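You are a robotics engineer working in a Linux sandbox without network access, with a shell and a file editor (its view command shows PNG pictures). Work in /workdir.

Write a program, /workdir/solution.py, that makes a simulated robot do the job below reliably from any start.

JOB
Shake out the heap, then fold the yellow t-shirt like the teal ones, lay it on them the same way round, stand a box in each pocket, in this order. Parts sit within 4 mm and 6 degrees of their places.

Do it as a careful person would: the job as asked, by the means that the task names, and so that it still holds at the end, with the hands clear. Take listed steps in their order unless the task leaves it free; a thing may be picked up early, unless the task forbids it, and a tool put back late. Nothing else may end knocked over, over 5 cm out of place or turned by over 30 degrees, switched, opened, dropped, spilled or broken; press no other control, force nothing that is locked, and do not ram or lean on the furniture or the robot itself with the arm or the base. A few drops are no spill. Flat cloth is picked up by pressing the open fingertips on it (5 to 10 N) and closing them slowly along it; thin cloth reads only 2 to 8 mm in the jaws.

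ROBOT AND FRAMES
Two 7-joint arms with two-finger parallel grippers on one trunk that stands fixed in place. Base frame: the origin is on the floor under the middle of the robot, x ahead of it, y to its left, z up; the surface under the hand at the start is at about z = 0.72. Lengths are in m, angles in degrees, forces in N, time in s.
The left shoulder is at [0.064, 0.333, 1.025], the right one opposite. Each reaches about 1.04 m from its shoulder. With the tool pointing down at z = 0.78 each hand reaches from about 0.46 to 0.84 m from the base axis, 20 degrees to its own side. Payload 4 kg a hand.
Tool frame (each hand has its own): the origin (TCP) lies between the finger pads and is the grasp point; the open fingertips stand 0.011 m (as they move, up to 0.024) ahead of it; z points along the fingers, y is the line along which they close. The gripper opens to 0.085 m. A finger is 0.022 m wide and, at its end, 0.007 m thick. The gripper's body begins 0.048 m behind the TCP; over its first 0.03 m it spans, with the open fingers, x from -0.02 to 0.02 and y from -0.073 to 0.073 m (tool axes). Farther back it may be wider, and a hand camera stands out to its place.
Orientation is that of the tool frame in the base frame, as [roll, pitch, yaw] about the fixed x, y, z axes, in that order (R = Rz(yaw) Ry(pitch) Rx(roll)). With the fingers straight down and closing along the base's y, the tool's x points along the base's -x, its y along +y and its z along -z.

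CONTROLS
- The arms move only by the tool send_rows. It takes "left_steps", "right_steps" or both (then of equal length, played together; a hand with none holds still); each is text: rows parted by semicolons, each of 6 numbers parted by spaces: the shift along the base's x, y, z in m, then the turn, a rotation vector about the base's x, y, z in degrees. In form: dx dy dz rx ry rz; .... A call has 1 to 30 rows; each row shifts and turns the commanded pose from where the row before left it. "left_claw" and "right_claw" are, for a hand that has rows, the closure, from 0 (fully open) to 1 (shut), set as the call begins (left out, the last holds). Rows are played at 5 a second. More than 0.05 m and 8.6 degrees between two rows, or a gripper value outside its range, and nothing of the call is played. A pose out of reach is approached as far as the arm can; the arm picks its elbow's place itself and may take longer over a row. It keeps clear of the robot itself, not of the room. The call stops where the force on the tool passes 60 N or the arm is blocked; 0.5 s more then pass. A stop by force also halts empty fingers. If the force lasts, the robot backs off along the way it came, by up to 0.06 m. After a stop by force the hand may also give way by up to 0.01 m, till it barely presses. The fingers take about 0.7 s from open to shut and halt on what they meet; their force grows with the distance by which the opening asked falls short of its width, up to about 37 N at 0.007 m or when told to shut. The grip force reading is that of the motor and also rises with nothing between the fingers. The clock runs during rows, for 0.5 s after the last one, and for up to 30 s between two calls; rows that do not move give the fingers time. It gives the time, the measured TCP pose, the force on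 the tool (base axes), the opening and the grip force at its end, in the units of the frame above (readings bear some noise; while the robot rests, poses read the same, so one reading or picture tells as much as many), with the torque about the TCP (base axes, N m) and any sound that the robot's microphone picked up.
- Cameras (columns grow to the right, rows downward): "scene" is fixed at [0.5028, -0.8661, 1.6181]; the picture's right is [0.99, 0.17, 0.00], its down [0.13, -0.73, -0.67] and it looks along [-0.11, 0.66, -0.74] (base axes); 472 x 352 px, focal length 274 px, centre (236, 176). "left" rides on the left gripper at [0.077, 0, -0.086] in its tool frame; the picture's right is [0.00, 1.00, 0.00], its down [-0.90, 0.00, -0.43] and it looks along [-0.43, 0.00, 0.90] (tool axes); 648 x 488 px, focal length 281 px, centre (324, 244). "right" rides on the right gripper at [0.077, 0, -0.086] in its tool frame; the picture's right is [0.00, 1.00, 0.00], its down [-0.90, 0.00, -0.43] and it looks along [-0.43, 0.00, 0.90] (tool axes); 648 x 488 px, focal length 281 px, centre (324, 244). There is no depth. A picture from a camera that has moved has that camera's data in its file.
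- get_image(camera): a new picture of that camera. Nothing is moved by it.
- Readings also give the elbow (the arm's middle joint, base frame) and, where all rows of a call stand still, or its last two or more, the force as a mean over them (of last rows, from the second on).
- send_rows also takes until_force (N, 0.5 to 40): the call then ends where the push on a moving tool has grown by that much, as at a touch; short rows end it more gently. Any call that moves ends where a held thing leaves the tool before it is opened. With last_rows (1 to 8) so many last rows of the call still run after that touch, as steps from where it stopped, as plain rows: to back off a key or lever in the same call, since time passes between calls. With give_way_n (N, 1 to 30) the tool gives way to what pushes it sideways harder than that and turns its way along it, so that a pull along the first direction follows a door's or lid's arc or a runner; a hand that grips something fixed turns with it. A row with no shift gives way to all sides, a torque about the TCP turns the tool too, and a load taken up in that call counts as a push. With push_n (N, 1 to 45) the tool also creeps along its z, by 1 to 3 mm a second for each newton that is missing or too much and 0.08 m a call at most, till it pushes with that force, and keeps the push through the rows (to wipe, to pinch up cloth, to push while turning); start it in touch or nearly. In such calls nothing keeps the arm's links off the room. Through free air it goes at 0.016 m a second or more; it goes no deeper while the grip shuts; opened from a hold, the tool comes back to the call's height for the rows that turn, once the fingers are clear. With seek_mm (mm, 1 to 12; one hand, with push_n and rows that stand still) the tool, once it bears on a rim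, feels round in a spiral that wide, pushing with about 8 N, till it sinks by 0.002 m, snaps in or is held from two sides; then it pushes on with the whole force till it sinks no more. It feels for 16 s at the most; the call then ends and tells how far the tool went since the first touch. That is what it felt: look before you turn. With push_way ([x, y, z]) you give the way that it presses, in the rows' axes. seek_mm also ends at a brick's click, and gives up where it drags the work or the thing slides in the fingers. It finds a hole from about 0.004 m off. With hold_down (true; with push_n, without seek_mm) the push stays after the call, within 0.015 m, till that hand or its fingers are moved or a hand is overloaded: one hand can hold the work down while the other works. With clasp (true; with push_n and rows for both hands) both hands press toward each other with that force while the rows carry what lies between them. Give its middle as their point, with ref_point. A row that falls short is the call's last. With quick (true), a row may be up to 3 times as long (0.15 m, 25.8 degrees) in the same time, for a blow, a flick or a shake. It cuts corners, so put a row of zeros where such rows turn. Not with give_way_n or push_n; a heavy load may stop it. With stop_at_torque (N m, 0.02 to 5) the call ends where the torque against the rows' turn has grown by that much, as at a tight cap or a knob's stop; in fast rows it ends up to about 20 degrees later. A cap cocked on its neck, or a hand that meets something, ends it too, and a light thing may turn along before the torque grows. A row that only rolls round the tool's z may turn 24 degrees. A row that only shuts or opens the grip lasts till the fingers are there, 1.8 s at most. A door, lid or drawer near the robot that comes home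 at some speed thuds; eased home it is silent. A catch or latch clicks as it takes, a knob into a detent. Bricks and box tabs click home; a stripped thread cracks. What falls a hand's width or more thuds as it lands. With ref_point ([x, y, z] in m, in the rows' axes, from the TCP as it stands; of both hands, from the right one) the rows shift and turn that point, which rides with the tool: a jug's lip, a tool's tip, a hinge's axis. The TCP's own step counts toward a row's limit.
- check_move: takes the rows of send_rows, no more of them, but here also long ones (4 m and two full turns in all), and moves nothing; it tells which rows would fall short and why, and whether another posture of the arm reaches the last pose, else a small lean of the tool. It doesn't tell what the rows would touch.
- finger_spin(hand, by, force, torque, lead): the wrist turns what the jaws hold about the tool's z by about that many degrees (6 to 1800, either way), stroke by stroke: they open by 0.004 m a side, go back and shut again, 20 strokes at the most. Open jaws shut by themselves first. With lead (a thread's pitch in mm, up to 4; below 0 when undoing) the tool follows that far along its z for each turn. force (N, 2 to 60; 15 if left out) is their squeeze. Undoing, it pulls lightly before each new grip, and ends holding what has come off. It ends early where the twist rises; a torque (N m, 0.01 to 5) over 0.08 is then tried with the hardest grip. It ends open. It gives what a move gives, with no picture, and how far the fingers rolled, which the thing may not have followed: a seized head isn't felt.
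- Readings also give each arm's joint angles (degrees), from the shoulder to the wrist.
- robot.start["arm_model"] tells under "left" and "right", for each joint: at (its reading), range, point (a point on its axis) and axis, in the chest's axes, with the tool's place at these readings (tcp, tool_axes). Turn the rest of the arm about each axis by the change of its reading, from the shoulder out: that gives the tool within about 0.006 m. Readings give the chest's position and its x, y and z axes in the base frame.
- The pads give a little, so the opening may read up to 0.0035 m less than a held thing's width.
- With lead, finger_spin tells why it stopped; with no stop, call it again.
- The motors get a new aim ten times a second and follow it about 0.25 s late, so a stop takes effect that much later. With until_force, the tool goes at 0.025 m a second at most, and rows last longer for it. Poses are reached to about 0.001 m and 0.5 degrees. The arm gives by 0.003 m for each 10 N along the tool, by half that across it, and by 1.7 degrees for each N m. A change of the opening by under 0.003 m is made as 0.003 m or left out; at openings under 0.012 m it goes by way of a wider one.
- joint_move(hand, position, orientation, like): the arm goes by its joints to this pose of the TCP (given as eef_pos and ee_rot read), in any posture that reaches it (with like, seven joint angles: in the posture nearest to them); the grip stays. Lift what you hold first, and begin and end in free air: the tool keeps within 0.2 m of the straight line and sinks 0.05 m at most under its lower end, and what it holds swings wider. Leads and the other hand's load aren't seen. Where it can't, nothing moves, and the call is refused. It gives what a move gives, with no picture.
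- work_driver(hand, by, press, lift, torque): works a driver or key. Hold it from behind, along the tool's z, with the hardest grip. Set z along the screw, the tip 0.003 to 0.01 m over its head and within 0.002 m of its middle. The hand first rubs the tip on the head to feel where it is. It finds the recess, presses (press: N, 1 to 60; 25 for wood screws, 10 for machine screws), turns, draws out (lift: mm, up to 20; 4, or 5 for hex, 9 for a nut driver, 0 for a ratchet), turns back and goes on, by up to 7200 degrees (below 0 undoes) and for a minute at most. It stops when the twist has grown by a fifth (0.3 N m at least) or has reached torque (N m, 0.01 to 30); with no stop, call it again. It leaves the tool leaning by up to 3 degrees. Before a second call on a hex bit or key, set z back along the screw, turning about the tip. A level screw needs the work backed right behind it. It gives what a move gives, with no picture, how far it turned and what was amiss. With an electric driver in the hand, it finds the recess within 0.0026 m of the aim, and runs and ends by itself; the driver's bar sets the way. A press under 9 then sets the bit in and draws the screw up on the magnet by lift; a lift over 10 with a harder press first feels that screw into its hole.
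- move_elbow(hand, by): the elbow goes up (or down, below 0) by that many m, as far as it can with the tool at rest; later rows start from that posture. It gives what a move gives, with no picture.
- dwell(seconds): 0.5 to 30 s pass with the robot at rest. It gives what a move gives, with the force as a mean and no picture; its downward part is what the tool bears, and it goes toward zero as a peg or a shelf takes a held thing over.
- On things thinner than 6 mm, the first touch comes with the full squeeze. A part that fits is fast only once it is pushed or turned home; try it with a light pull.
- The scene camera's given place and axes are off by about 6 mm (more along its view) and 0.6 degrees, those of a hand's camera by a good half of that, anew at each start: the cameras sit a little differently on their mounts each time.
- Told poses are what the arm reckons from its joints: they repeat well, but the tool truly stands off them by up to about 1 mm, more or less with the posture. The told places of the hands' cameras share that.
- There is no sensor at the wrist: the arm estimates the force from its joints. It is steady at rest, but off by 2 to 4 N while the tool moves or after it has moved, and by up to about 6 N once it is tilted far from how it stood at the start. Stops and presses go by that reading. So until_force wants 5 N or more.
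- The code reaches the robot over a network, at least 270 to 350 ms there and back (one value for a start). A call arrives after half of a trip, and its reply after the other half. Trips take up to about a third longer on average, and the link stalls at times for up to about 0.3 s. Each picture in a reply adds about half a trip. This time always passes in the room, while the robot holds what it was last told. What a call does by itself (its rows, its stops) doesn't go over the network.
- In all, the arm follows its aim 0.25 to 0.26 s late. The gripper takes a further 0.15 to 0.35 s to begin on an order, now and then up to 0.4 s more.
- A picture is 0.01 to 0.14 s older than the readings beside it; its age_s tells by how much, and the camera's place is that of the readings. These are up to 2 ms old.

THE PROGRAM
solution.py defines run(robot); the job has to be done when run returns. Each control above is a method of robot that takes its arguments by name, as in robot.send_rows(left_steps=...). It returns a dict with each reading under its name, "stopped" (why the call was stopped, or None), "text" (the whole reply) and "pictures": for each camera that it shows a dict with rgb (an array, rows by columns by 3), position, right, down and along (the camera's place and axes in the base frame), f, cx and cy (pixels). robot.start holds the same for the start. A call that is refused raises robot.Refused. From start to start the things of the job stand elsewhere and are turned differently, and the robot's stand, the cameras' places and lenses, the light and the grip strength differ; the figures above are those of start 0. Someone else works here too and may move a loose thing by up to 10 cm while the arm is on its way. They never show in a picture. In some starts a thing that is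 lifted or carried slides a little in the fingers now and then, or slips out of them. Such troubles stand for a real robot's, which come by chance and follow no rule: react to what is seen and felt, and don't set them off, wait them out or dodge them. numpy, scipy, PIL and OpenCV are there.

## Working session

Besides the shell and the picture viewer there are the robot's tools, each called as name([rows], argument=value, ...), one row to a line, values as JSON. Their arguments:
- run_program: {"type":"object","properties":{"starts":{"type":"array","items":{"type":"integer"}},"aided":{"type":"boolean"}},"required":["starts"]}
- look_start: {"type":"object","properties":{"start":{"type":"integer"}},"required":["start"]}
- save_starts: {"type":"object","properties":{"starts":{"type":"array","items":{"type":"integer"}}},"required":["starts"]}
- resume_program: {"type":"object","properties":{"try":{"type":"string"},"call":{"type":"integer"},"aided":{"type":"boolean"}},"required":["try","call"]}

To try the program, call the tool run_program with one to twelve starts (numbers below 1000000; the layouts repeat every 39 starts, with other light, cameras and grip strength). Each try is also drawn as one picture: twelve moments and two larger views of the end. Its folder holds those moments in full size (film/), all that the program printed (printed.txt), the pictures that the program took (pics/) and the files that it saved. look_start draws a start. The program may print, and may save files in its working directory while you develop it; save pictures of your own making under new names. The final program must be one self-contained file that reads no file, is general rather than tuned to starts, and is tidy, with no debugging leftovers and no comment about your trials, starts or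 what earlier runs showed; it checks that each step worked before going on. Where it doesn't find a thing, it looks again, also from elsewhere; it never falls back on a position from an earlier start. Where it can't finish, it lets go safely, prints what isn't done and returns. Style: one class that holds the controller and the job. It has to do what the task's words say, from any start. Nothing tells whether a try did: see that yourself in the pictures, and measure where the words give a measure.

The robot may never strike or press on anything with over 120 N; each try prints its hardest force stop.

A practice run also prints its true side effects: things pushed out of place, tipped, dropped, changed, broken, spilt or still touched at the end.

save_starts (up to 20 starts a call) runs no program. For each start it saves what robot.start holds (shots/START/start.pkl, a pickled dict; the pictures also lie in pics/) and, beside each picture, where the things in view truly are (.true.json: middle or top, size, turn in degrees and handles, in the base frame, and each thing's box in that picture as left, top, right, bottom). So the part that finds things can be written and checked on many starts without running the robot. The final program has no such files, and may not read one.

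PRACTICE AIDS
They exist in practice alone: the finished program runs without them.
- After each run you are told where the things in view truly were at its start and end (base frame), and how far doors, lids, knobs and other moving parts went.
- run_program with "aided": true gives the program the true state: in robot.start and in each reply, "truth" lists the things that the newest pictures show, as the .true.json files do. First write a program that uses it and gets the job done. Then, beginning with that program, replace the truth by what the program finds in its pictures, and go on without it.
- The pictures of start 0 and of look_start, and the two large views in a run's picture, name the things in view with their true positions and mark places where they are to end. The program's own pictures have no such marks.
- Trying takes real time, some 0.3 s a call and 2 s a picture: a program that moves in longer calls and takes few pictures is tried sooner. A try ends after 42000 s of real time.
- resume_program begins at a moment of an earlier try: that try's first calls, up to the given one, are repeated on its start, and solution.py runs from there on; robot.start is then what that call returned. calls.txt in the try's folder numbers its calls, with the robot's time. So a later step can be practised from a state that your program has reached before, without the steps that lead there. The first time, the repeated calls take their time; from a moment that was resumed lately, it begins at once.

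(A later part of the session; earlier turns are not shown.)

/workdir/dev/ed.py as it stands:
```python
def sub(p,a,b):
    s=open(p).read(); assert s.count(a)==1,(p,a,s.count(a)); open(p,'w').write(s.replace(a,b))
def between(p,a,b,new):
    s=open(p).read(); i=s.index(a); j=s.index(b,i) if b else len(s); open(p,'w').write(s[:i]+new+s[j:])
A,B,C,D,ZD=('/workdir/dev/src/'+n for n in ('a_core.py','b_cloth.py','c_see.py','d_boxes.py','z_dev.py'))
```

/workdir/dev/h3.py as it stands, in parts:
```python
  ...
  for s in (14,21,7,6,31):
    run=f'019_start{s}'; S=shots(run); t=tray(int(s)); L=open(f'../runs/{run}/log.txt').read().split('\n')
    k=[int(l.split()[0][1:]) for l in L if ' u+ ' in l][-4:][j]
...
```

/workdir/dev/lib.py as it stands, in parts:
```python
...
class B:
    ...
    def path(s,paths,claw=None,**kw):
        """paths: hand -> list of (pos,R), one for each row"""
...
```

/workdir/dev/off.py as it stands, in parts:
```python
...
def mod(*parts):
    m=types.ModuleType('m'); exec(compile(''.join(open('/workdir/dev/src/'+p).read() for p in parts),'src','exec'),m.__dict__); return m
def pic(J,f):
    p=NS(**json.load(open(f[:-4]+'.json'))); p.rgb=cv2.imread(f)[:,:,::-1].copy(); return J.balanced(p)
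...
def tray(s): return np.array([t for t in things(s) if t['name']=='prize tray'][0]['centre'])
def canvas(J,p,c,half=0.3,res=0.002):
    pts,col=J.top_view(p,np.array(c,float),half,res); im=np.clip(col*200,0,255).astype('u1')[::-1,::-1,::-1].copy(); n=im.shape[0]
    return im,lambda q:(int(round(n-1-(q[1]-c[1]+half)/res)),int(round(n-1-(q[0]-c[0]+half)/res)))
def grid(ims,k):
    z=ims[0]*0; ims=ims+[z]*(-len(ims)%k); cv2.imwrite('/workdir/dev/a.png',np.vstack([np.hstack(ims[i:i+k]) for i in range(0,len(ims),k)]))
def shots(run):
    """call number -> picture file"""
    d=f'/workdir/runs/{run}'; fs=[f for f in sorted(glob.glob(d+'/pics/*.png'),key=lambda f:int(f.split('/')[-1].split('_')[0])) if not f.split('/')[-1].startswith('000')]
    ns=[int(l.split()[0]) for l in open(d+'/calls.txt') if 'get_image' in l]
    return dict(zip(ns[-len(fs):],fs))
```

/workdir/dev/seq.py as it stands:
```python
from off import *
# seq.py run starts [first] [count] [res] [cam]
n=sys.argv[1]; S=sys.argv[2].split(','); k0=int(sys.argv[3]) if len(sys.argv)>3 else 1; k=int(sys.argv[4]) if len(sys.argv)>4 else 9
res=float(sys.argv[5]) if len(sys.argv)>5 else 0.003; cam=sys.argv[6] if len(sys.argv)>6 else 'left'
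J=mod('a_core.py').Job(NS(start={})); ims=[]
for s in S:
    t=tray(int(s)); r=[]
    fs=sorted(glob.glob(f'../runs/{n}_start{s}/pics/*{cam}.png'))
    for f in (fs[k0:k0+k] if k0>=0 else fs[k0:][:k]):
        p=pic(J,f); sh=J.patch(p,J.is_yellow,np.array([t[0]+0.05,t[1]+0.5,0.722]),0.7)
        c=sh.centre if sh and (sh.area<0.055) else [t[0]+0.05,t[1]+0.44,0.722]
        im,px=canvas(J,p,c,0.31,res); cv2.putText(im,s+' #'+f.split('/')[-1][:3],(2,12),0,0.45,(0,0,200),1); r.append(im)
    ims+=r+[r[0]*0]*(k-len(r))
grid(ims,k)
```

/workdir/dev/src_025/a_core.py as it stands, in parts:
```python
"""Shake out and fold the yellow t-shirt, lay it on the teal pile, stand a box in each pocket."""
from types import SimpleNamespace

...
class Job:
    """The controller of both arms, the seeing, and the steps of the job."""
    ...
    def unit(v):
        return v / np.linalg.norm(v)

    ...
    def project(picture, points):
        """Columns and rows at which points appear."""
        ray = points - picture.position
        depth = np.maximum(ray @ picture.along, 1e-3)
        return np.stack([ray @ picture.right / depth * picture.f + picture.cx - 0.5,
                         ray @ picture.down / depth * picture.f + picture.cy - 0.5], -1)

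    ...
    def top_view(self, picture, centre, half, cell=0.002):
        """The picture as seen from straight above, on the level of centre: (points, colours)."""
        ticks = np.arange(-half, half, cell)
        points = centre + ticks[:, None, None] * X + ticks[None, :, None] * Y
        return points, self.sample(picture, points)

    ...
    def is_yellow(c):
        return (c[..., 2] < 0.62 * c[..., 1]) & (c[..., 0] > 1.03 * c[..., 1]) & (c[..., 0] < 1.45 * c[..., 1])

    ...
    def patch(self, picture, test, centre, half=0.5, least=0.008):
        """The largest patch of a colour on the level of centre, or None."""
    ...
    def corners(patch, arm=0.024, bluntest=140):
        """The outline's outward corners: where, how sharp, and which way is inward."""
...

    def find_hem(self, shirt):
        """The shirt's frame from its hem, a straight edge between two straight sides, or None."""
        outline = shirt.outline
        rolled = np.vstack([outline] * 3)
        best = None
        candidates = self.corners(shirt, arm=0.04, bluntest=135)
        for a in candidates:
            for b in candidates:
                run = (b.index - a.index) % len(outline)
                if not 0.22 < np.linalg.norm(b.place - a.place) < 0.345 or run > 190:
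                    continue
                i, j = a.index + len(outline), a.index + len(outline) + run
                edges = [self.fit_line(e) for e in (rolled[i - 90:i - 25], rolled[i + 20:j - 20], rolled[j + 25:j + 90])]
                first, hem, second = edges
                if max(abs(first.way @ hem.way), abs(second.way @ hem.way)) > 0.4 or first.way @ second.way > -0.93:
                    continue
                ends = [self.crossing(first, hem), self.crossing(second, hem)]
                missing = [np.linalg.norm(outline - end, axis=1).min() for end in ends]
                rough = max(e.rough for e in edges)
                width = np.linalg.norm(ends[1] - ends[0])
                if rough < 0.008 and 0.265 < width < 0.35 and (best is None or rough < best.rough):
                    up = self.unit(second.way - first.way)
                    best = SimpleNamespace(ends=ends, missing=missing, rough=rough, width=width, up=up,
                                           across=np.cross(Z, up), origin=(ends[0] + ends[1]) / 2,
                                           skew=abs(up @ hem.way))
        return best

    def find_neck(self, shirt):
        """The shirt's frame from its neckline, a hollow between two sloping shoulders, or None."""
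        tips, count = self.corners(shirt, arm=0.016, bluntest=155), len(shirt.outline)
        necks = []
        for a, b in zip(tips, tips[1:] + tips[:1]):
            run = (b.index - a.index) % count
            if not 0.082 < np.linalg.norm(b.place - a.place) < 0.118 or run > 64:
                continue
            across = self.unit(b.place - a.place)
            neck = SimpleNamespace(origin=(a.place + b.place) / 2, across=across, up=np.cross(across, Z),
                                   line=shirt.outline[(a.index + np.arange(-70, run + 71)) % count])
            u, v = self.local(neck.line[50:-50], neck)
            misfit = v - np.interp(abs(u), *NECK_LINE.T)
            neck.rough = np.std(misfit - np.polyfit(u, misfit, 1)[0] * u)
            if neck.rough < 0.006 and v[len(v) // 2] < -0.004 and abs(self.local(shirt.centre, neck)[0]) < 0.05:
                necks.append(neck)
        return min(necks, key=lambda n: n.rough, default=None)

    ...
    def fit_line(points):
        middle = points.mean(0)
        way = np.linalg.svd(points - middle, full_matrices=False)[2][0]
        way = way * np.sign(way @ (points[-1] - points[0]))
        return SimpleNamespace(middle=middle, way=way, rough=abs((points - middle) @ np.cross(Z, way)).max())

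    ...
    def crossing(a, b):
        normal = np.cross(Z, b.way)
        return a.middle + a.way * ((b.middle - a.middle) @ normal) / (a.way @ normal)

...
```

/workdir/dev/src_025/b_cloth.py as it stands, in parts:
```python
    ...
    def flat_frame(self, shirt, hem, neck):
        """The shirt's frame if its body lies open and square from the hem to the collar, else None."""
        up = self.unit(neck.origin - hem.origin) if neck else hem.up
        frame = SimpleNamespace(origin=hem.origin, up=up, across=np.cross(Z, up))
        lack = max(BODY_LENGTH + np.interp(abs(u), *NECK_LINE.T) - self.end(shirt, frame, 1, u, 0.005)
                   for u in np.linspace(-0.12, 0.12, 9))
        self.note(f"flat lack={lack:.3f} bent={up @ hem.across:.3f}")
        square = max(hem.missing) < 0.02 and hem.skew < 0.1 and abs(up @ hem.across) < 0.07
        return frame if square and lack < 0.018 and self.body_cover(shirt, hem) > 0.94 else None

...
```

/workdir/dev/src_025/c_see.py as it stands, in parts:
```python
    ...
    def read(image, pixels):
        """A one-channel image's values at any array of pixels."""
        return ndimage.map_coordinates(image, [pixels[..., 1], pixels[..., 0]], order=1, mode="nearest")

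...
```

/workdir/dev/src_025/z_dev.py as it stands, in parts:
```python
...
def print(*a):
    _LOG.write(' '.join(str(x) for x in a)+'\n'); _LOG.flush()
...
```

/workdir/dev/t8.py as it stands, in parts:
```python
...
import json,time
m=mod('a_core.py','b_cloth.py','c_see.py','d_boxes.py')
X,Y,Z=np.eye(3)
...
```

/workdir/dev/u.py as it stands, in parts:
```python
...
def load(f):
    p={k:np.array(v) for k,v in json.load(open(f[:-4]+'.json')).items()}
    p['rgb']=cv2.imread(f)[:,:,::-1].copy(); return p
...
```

View /workdir/dev/a.png

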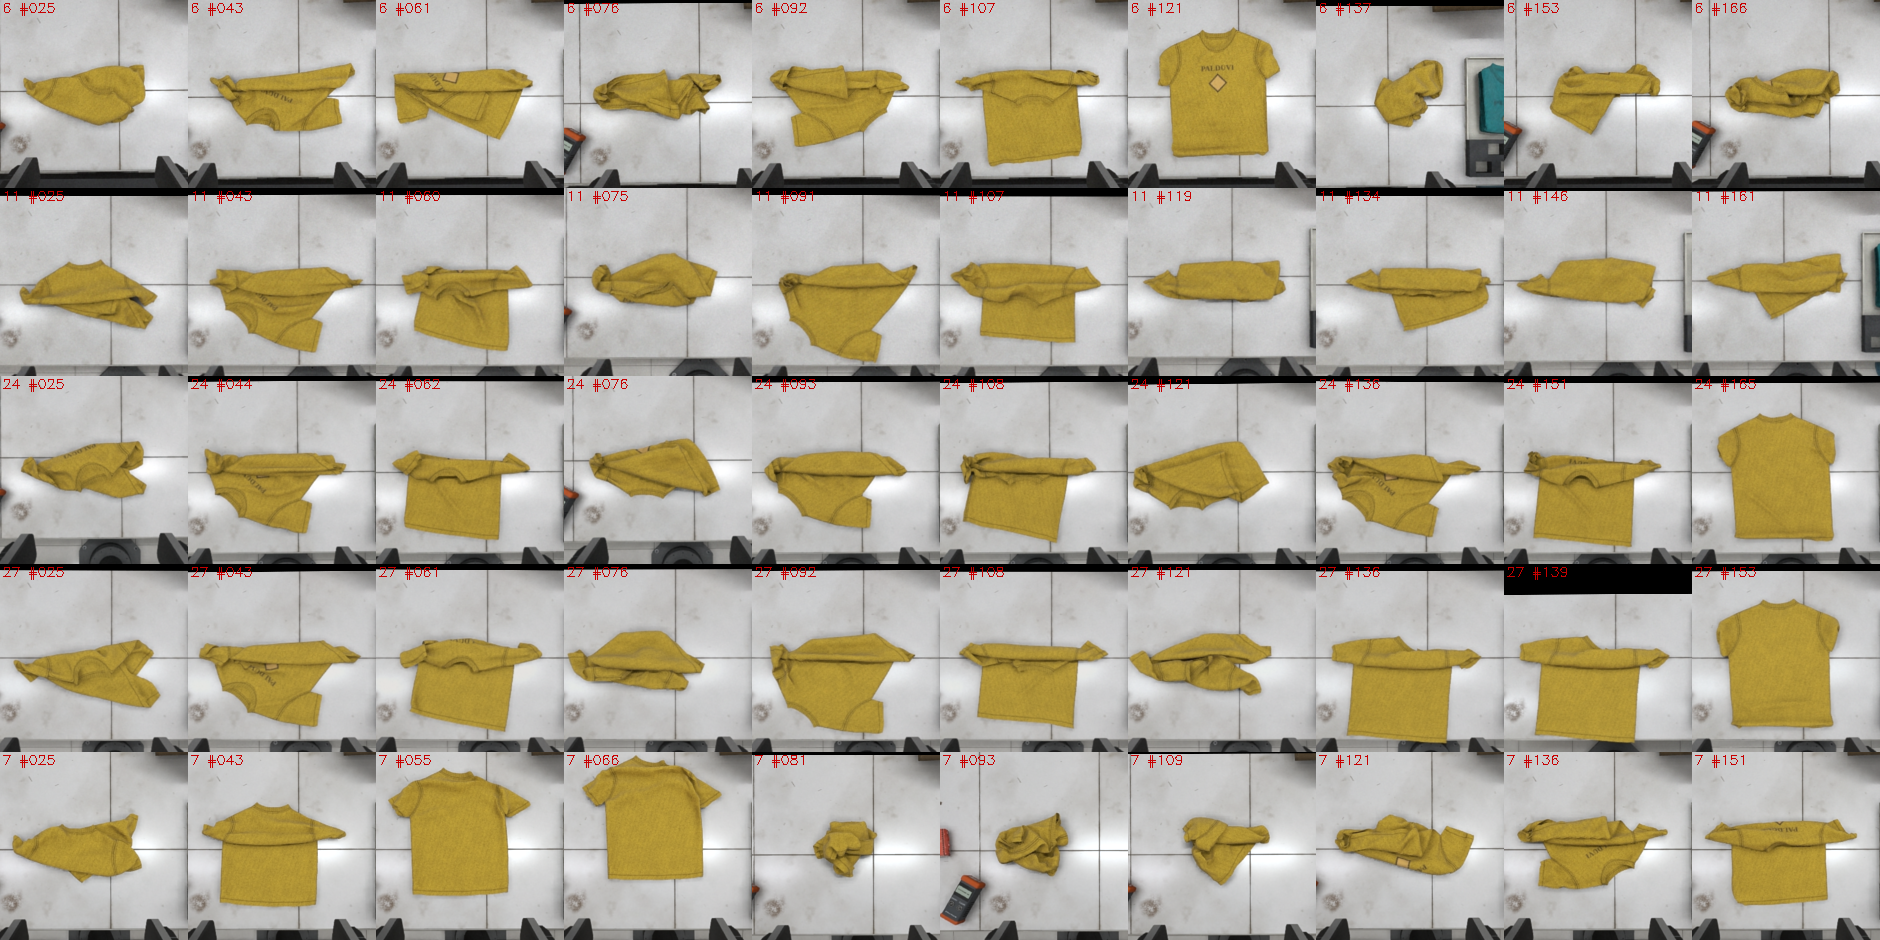

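```bash
cd /workdir/dev; cat > fv.py <<'E'
from off import *
import re
# fv.py run starts [which round: 0 first, -1 last] : flat, side1, side2, packet, spun, on pile (top), side view
J=mod('a_core.py').Job(NS(start={})); ims=[]; n=int(sys.argv[4]) if len(sys.argv)>4 else 260; which=int(sys.argv[3]) if len(sys.argv)>3 else 0
for s in sys.argv[2].split(','):
    run=f'{sys.argv[1]}_start{s}'; S=shots(run); t=tray(int(s)); L=open(f'../runs/{run}/log.txt').read().split('\n'); r=[]
    near=lambda k,c='':S[min((q for q in S if c in S[q]),key=lambda q:abs(q-k))]
    st=[i for i,l in enumerate(L) if 'flat lack' in l and ' u+ ' in L[i+1]] or [0]; i0=st[which]; L=L[i0:min([i for i,l in enumerate(L) if i>i0 and ' state ' in l]+[len(L)])]
    ks=sorted({int(l.split()[0][1:]) for l in L if ' u+ ' in l or ' packet ' in l})[:5]
    for k in ks:
        p=pic(J,near(k,'left')); sh=J.patch(p,J.is_yellow,np.array([t[0]+0.05,t[1]+0.45,0.722]),0.7); h=.26 if sh.area>.055 else .16
        r.append(cv2.resize(canvas(J,p,sh.centre,h,h/n)[0],(n,n),interpolation=cv2.INTER_AREA))
    r+=[np.zeros((n,n,3),'u1')]*(5-len(r))
    for k in [int(l.split()[0][1:]) for l in L if 'on pile' in l][:1]:
        r.append(cv2.resize(canvas(J,pic(J,near(k,'right')),[t[0]+.057,t[1],.78],.16,.001)[0],(n,n),interpolation=cv2.INTER_AREA))
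        p=pic(J,near(k+2,'left')); c=J.project(p,np.array([t[0]+.057,t[1],.78])); r.append(cv2.resize(cv2.getRectSubPix(p.rgb[:,:,::-1].copy(),(250,250),(float(c[0]),float(c[1]))),(n,n),interpolation=cv2.INTER_AREA))
    r[0]=r[0].copy(); cv2.putText(r[0],s,(2,12),0,.45,(0,0,200),1); ims+=r+[r[0]*0]*(7-len(r))
grid(ims,7)
E
python3 fv.py 025 14,26,2,25,31,21
```

```text
(no output)
```

View /workdir/dev/a.png

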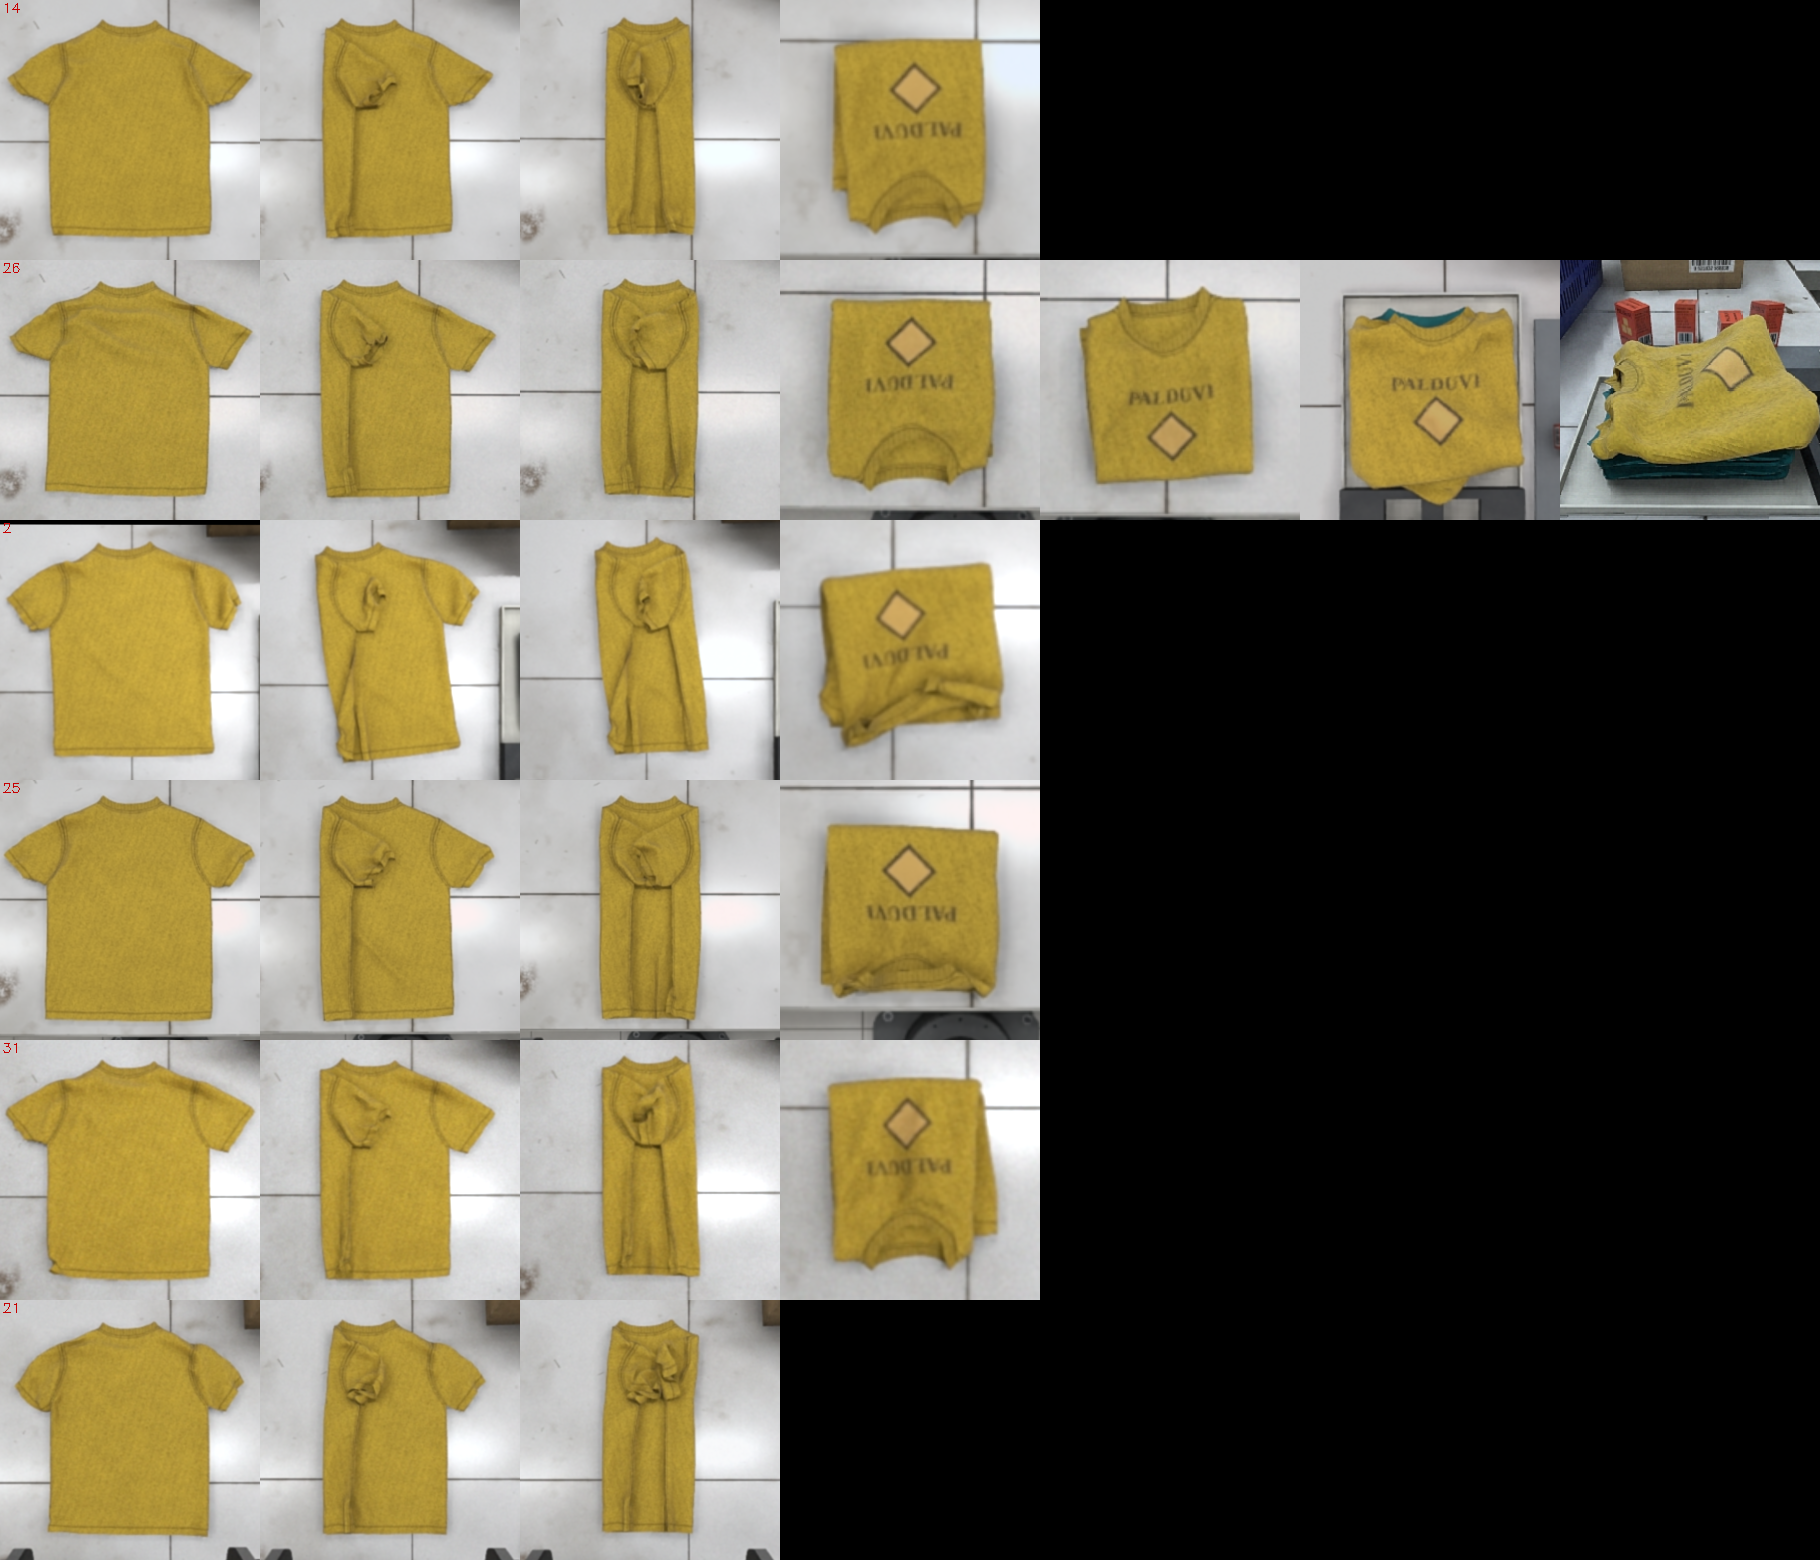

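```bash
cd /workdir/runs; sed -n '/^#47 t/,/^#88 t/p' 025_start26/log.txt | cut -c1-260; echo; grep -v " pic " 024_start7/log.txt | cut -c1-240; echo; sed -n '/^#57 t/,/^#72 t/p' 025_start25/log.txt | cut -c1-260
```

```text
#47 t=135 v -0.008 0.420 u+ [87, 93, 95, 97, 97, 97, 99, 99, 97] u- [156, 158, 158, 160, 158, 200, 230, 244, 160]
#48 t=140 press | l [377, -45, 745, -179, 0, 0] F[-1, 0, 4] gap 0.0356 j[-8, 11, -60, 36] | r [656, -132, 745, -179, 0, -3] F[1, -2, 2] gap 0.0351 j[-34, 39, -41, 57]
#50 t=147 pinched | l [376, -44, 756, -178, 0, 0] F[0, 0, -1] gap 0.0041 j[-8, 10, -60, 37] | r [655, -132, 756, -179, 0, -3] F[0, 0, -1] gap 0.0036 j[-36, 40, -41, 58]
  #53 !! ['left hand out of reach, approached as far as the arm can']  [-30, 54, -61, 130, 19, 4, -32] [54, 71, -9, 30, 48, 85, -56]
reset left [-10.   9. -72.  83.  28.  83. -62.]
  #56 pic left open 0.54 top 0.756 mid [0.566, 0.09, 0.728] size [0.172 0.403] neck [0.763, 0.088, 0.722]
#56 t=162 v -0.007 0.426 u+ [89, 94, 95, 95, 92, 91, 90, 89, 86] u- [86, 89, 92, 95, 97, 96, 99, 102, 101]
#57 t=169 press | l [741, 165, 748, -91, 0, 6] F[-1, 0, 3] gap 0.0356 j[-1, -6, -98, 70] | r [738, 7, 748, 74, 3, 18] F[2, -2, 0] gap 0.0356 j[4, -22, -119, 66]
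#59 t=172 pinched | l [740, 165, 758, -91, 0, 6] F[0, -1, 0] gap 0.0024 j[-1, -6, -98, 70] | r [738, 7, 760, 74, 3, 18] F[0, -1, -2] gap 0.0036 j[4, -22, -119, 67]
#60 t=176 half | l [352, 168, 766, -91, 15, 0] F[0, 0, 1] gap 0.0024 j[15, -5, -120, -6] | r [347, 16, 767, 104, -21, 3] F[-1, -1, 1] gap 0.0036 j[20, -1, -134, 0]
  #64 pic left open 0.29 top 0.759 mid [0.437, 0.089, 0.734] size [0.187 0.209] neck [0.321, 0.089, 0.722]
#64 t=184 v -0.035 0.196 u+ [88, 89, 90, 91, 90] u- [99, 107, 109, 106, 103]
#64 t=184 packet [0.424 0.092 0.723] 180 L=0.229 W=0.202 filled=0.92 print=0.153
#66 t=190 spin [-0.4, 0.1, 9.4]
  #70 pic left open 0.29 top 0.759 mid [0.43, 0.001, 0.733] size [0.196 0.189] neck [0.546, 0.008, 0.722]
#70 t=202 packet [ 0.44  -0.002  0.723] 6 L=0.226 W=0.202 filled=0.93 print=0.150
  #72 pic right open 0.29 top 0.759 mid [0.43, 0.001, 0.733] size [0.196 0.189] neck [0.546, 0.008, 0.722]
#72 t=204 pile [ 0.566 -0.38   0.766] 1.1 0.215 0.176
#73 t=211 press | l [493, 75, 751, -84, 0, 6] F[0, 0, 10] gap 0.0407 j[-2, -8, -116, 32] | r [507, -68, 750, 96, 0, 6] F[-2, -3, 8] gap 0.0407 j[16, -28, -88, 39]
#75 t=215 pinched | l [490, 76, 759, -84, 0, 6] F[1, -2, 1] gap 0.0064 j[-1, -8, -116, 32] | r [506, -68, 757, 95, 0, 6] F[0, -1, -1] gap 0.0092 j[17, -28, -89, 40]
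#77 t=224 laid | l [606, -304, 808, -89, 30, 12] F[-2, 0, 0] gap 0.0056 j[12, 10, -150, 46] | r [605, -452, 806, 91, -36, 6] F[-2, -1, 0] gap 0.0084 j[-1, -112, 45, 21]
  #81 pic right open 0.3 top 0.822 mid [0.545, -0.39, 0.783] size [0.183 0.193] neck [0.646, -0.383, 0.767] [[0.667, -0.47, 0.777], [0.657, -0.287, 0.778], [0.464, -0.285, 0.786], [0.476, -0.485, 0.794]]
#81 t=233 on pile [-15.  26.   2.  15.] turn 4 L=0.233 W=0.206 filled=0.85
  #83 pic left open 0.3 top 0.822 mid [0.545, -0.39, 0.783] size [0.183 0.193] neck [0.646, -0.383, 0.767] [[0.667, -0.47, 0.777], [0.657, -0.287, 0.778], [0.464, -0.285, 0.786], [0.476, -0.485, 0.794]]
the shirt does not lie neatly on the pile
  #86 pic left open 0.3 top 0.822 mid [0.545, -0.39, 0.783] size [0.183 0.193] neck [0.646, -0.383, 0.767] [[0.667, -0.47, 0.777], [0.657, -0.287, 0.778], [0.464, -0.285, 0.786], [0.476, -0.485, 0.794]]
  #88 pic right open 0.3 top 0.822 mid [0.545, -0.39, 0.783] size [0.183 0.193] neck [0.646, -0.383, 0.767] [[0.667, -0.47, 0.777], [0.657, -0.287, 0.778], [0.464, -0.285, 0.786], [0.476, -0.485, 0.794]]
#88 t=252 state [] area=0.051 up=None 

#3 t=177 press | l [707, 166, 747, -90, 0, 6] F[0, -1, 3] gap 0.0348 j[-10, 4, -104, 61] | r [710, 11, 748, 90, 0, 12] F[-2, -1, 4] gap 0.0351 j[24, -36, -102, 73]
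#5 t=184 pinched | l [706, 166, 757, -90, 0, 6] F[1, 0, 0] gap 0.0035 j[-10, 3, -104, 62] | r [710, 11, 758, 90, 0, 12] F[-1, -1, -1] gap 0.0029 j[24, -36, -102, 74]
#6 t=188 half | l [323, 163, 766, -90, 15, -3] F[0, -1, 0] gap 0.0035 j[24, 13, -147, -3] | r [322, 14, 767, 90, -15, 6] F[-1, 0, 1] gap 0.0023 j[26, -42, -108, 10]
reset right [ 70. -16.  64. 108.  18.  64. -11.]
#11 t=202 hem -0.000
#11 t=202 v -0.010 0.208 u+ [99, 101, 101, 101, 103] u- [98, 96, 98, 98, 96]
#11 t=202 packet namespace(origin=array([0.40478942, 0.09113372, 0.723     ]), up=array([-0.99990994, -0.01342088,  0.        ]), across=array([ 0.01342088, -0.99990994,  0.        ]), length=0.21696148812770844, width=0.20119160413742065, 
#13 t=207 spin [0.5, -2.1, 5.5]
#14 t=213 spun [0.7, 0.0, 8.8]
#17 t=219 packet namespace(origin=array([0.40606993, 0.00380671, 0.723     ]), up=array([0.99920403, 0.03989113, 0.        ]), across=array([-0.03989113,  0.99920403,  0.        ]), length=0.2155960351228714, width=0.20435018837451935, fill
#19 t=221 pile namespace(middle=array([ 0.51647484, -0.37751263,  0.766     ]), up=array([0.99997411, 0.00719528, 0.        ]), length=0.2195269763469696, width=0.180172398686409)
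#19 t=221 shoulders {1: np.float64(0.09548475850060457), -1: np.float64(0.09473599568508748)} -0.001 crease -0.108 hem 0.100
#20 t=227 press | l [472, 76, 749, -88, 0, 6] F[-1, -1, 8] gap 0.0403 j[-17, 14, -133, 30] | r [478, -66, 750, 92, 0, 6] F[-2, -1, 8] gap 0.0403 j[-8, 1, -118, 32]
#22 t=232 pinched | l [472, 77, 758, -88, 0, 6] F[0, -1, 0] gap 0.0075 j[-17, 13, -132, 31] | r [478, -66, 758, 92, 0, 6] F[0, 0, 0] gap 0.0107 j[-8, 0, -118, 33]
#25 t=241 laid | l [562, -300, 805, -90, 9, 18] F[-2, -2, 0] gap 0.0072 j[-22, 18, -144, 58] | r [566, -450, 803, 90, 0, 6] F[-3, -1, 1] gap 0.0104 j[8, -15, -62, 50]
#31 t=254 on pile [-16.  -4.  15.] turn 2 0.217 0.207 0.93

#57 t=161 v -0.007 0.436 u+ [90, 93, 93, 92, 92, 91, 91, 92, 90, 85] u- [93, 98, 102, 105, 105, 104, 104, 105, 103, 102]
#58 t=167 press | l [721, 200, 748, -91, 0, 6] F[1, 2, 2] gap 0.0356 j[4, -10, -93, 64] | r [719, 43, 749, 89, 0, 21] F[1, 0, 5] gap 0.0347 j[3, -25, -104, 67]
#60 t=170 pinched | l [720, 200, 757, -91, 0, 6] F[-1, 2, -2] gap 0.0000 j[4, -10, -93, 65] | r [718, 42, 758, 90, 0, 21] F[2, -1, 1] gap 0.0020 j[3, -25, -104, 68]
#62 t=173 press | l [715, 199, 748, -91, 0, 6] F[-1, 3, 3] gap 0.0353 j[4, -10, -93, 63] | r [718, 42, 759, 89, 0, 21] F[1, -2, 1] gap 0.0020 j[3, -25, -104, 68]
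#64 t=178 pinched | l [713, 200, 757, -91, 0, 6] F[-1, 3, -4] gap 0.0032 j[4, -10, -93, 63] | r [718, 42, 758, 89, 0, 21] F[1, -2, 1] gap 0.0020 j[3, -25, -104, 68]
#65 t=182 half | l [320, 200, 766, -91, 6, 0] F[1, 2, 0] gap 0.0032 j[7, -11, -108, 4] | r [316, 49, 767, 89, -12, 6] F[2, 0, 1] gap 0.0020 j[17, -12, -140, 15]
  #69 pic left open 0.28 top 0.775 mid [0.401, 0.123, 0.734] size [0.199 0.186] neck [0.332, 0.131, 0.74]
#69 t=190 v -0.010 0.198 u+ [102, 101, 101, 99] u- [109, 111, 110, 108]
#69 t=190 packet [0.402 0.124 0.723] 180 L=0.208 W=0.214 filled=0.95 print=0.179
the shirt is not folded neatly
  #72 pic left open 0.28 top 0.775 mid [0.401, 0.123, 0.734] size [0.199 0.186] neck [0.332, 0.131, 0.74]
#72 t=198 state [] area=0.042 up=None 
```

```bash
cd /workdir/dev; cat > q1.py <<'E'
from off import *
J=mod('a_core.py').Job(NS(start={})); ims=[]
for s,k in ((14,39),(25,39),(32,39),(31,47),(7,39),(26,39)):
    S=shots(f'025_start{s}'); p=pic(J,S[k]); t=tray(s)
    c=np.array([t[0]+.05,t[1]+.45,.72]); pts,col=J.top_view(p,c,.36,.001); g=col[...,1]; yel=J.is_yellow(col)
    from scipy import ndimage as N
    d=N.median_filter(g,15)-g; d[N.binary_dilation(yel,iterations=8)|(g<.05)]=np.nan
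    def peaks(v):
        v=np.nan_to_num(v); return [i for i in range(5,len(v)-5) if v[i]==v[i-5:i+6].max() and v[i]>.06]
    import warnings; warnings.simplefilter('ignore')
    print(s,'f',round(p.f,1),p.cx,p.cy,'cam',p.position.round(3),'x',[round(pts[i,0,0]-t[0],3) for i in peaks(np.nanmedian(d,1))],'y',[round(pts[0,i,1]-t[1],3) for i in peaks(np.nanmedian(d,0))])
    sh=J.patch(p,J.is_yellow,c+[0,0,.003],.7); im,px=canvas(J,p,sh.centre,.28,.001)
    for q in sh.outline[::3]: cv2.circle(im,px(q),0,(255,0,0))
    ims.append(im)
grid(ims,3)
E
python3 q1.py; cat ../runs/025_start25/pics/008_left.json
```

```text
14 f 281.1 324.0 244.0 cam [0.417 0.122 1.288] x [np.float64(0.039)] y [np.float64(0.386), np.float64(0.783)]
25 f 281.1 324.0 244.0 cam [0.41  0.121 1.287] x [np.float64(0.044)] y [np.float64(0.377), np.float64(0.786)]
32 f 281.1 324.0 244.0 cam [0.46  0.227 1.289] x [np.float64(0.039)] y [np.float64(0.383), np.float64(0.784)]
31 f 281.1 324.0 244.0 cam [0.351 0.075 1.287] x [np.float64(0.041)] y [np.float64(0.378), np.float64(0.78)]
7 f 281.1 324.0 244.0 cam [0.397 0.072 1.288] x [np.float64(0.038)] y [np.float64(0.383), np.float64(0.779)]
26 f 281.1 324.0 244.0 cam [0.416 0.069 1.287] x [np.float64(0.038)] y [np.float64(0.38), np.float64(0.779)]
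{"position": [0.4098, 0.1218, 1.2874], "right": [0.0009, -1.0, -0.0009], "down": [-0.9981, -0.001, 0.0626], "along": [-0.0626, 0.0009, -0.9981], "f": 281.1, "cx": 324.0, "cy": 244.0, "age_s": 0.049}
```

View /workdir/dev/a.png

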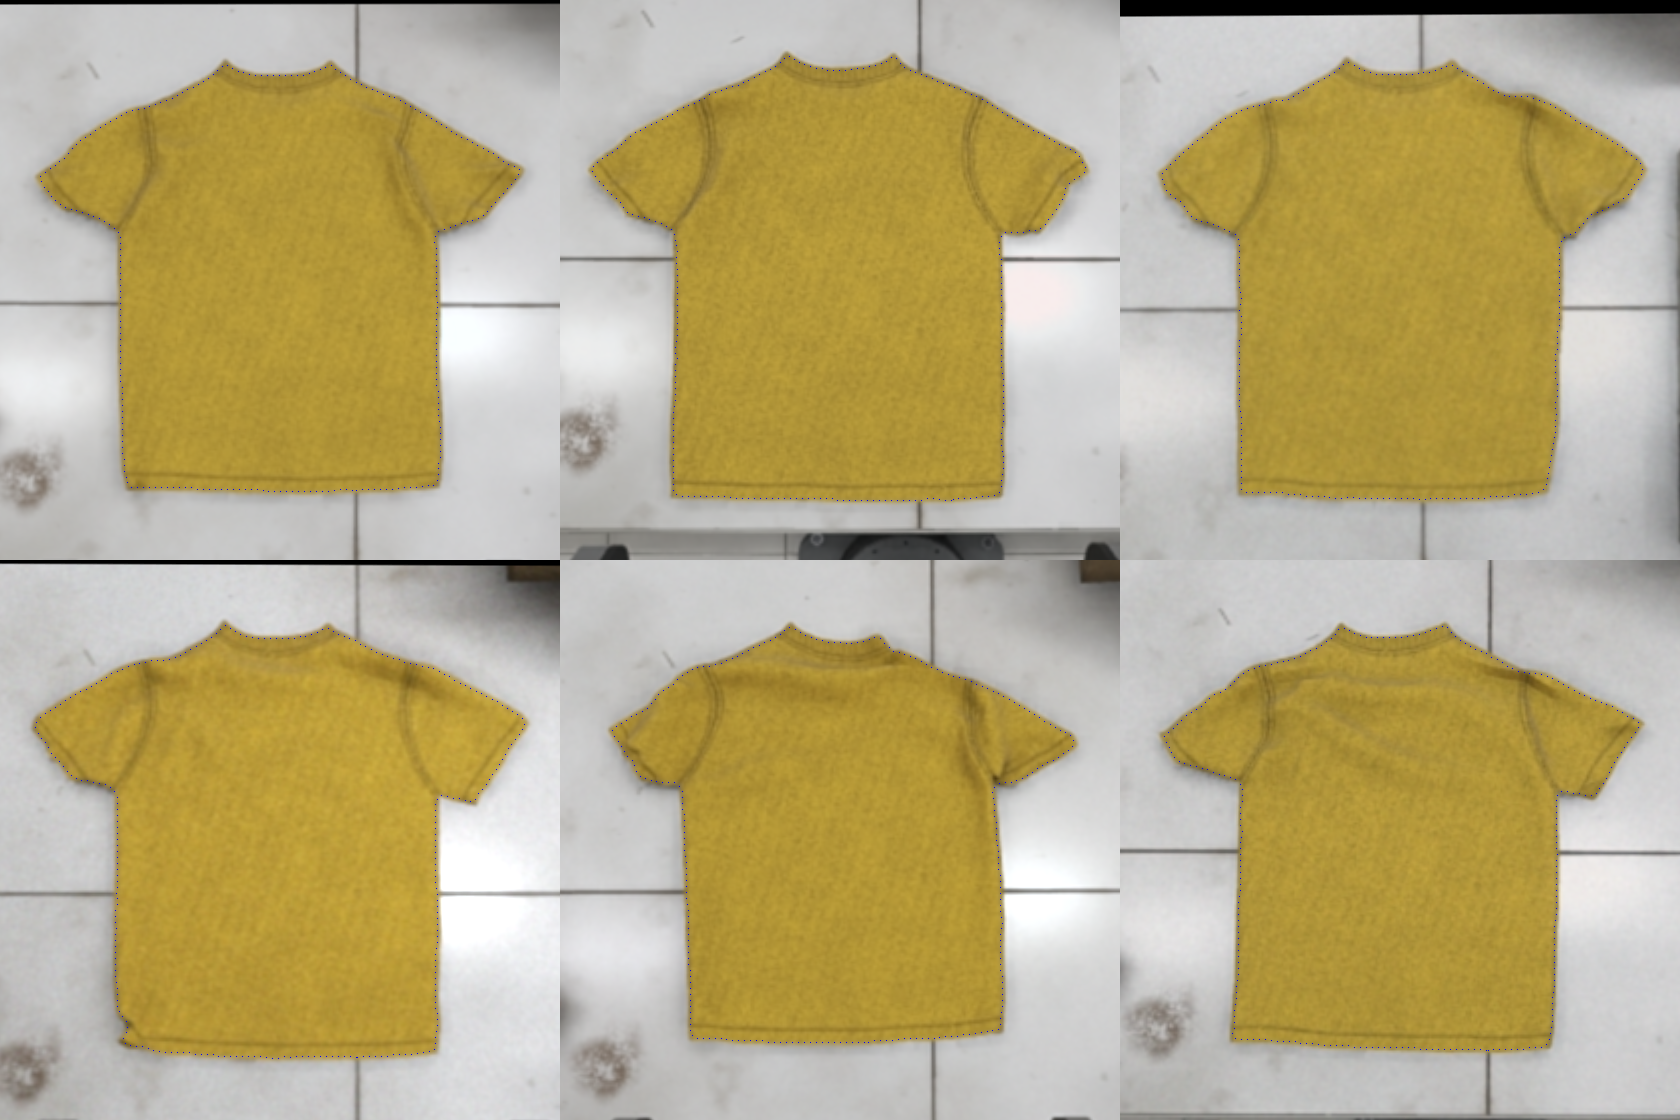

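```bash
cd /workdir/dev; python3 seq.py 025 26,2,25,21,31,32 -11 11 0.0036
```

```text
(no output)
```

View /workdir/dev/a.png

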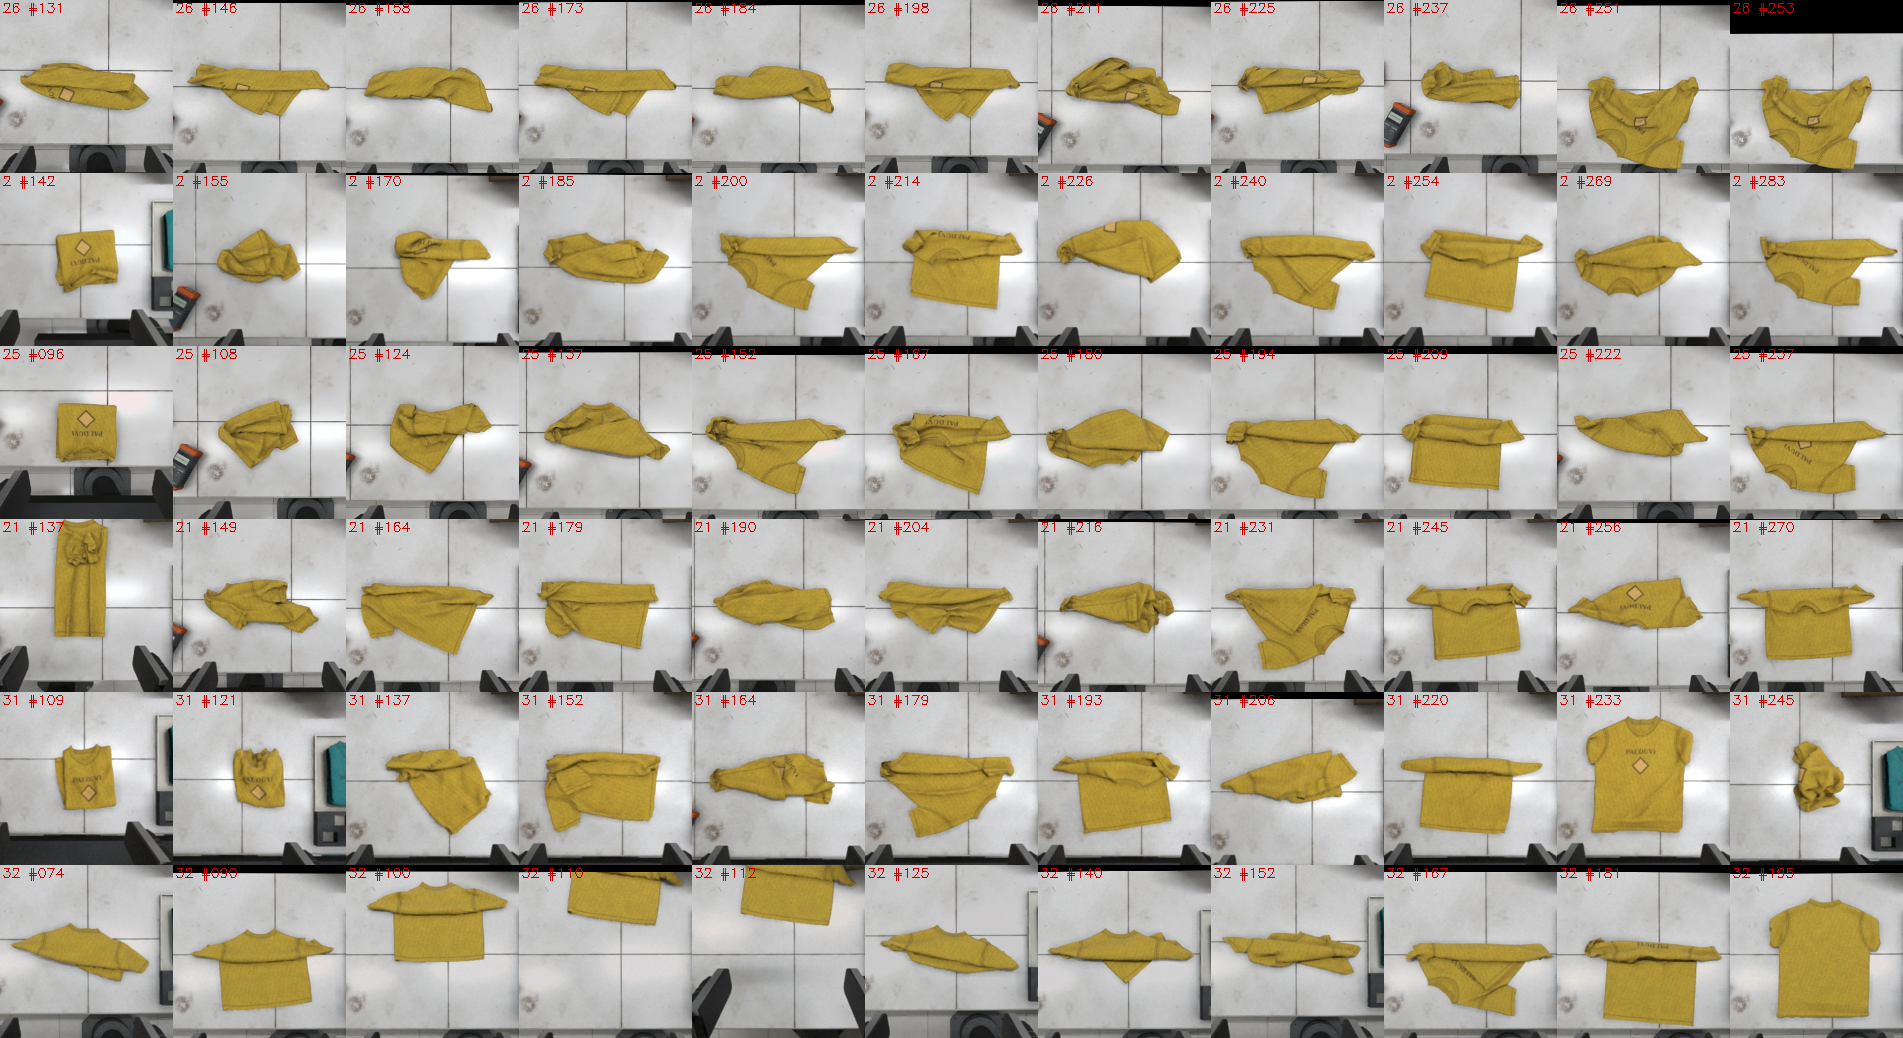

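```bash
cd /workdir/dev; python3 - <<'E'
from ed import *
between(A,'    def find_hem(self, shirt):','    def find_neck','''    def find_hem(self, shirt):
        """The shirt's frame from its hem, a straight edge between two straight sides, or None."""
        outline, hems = np.vstack([shirt.outline] * 3), []
        for a, b, side in product(*[self.corners(shirt, arm=0.04, bluntest=135)] * 2, (90, 45)):
            i = a.index + len(shirt.outline)
            j = i + (b.index - a.index) % len(shirt.outline)
            if not 0.22 < np.linalg.norm(b.place - a.place) < 0.345 or j - i > 190:
                continue
            edges = [self.fit_line(e) for e in (outline[i - side:i - 15], outline[i + 20:j - 20], outline[j + 15:j + side])]
            first, hem, second = edges
            if max(abs(first.way @ hem.way), abs(second.way @ hem.way)) > 0.45 or first.way @ second.way > -0.88:
                continue
            ends = [self.crossing(first, hem), self.crossing(second, hem)]
            rough = max(e.rough for e in edges)
            if rough < 0.008 and 0.265 < np.linalg.norm(ends[1] - ends[0]) < 0.35:
                up = self.unit(second.way - first.way)
                hems.append(SimpleNamespace(
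                    ends=ends, origin=np.mean(ends, axis=0), up=up, across=np.cross(Z, up), skew=abs(up @ hem.way),
                    missing=max(np.linalg.norm(outline - end, axis=1).min() for end in ends), doubt=rough - 0.0002 * side))
        return min(hems, key=lambda hem: hem.doubt, default=None)

''')
sub(A,'from types import SimpleNamespace','from itertools import product\nfrom types import SimpleNamespace')
E
cat > q2.py <<'E'
from off import *
import pickle,os
J=mod('a_core.py').Job(NS(start={})); ims=[]
if not os.path.exists('sh025.pkl'):
    D=[]
    for s in (14,6,7,26,2,11,21,27,32,24,25,31):
        t=tray(s); S=shots(f'025_start{s}')
        for k,f in S.items():
            if 'left' not in f: continue
            p=pic(J,f); sh=J.patch(p,J.is_yellow,np.array([t[0]+.05,t[1]+.45,.723]),.7)
            if sh and sh.whole and sh.area>.033: D.append((s,k,f,sh))
    pickle.dump(D,open('sh025.pkl','wb'))
D=pickle.load(open('sh025.pkl','rb')); H=[];N=[]
for s,k,f,sh in D:
    if not .06<sh.area<.12: continue
    h=J.find_hem(sh); im,px=canvas(J,pic(J,f),sh.centre,.28,.004); cv2.putText(im,f'{s}#{k}',(2,10),0,.35,(0,0,200),1)
    if h:
        for e in h.ends: cv2.circle(im,px(e),3,(255,0,0),-1)
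        cv2.line(im,px(h.origin),px(h.origin+.08*h.up),(255,0,0))
    (H if h else N).append(im)
print(len(H),len(N),[(s,k) for s,k,f,sh in D if sh.area<=.06 and J.find_hem(sh)],[(s,k) for s,k,f,sh in D if sh.area>=.12 and not J.find_hem(sh)]); grid(H+N,13)
E
python3 q2.py
```

```text
30 45 [] []
```

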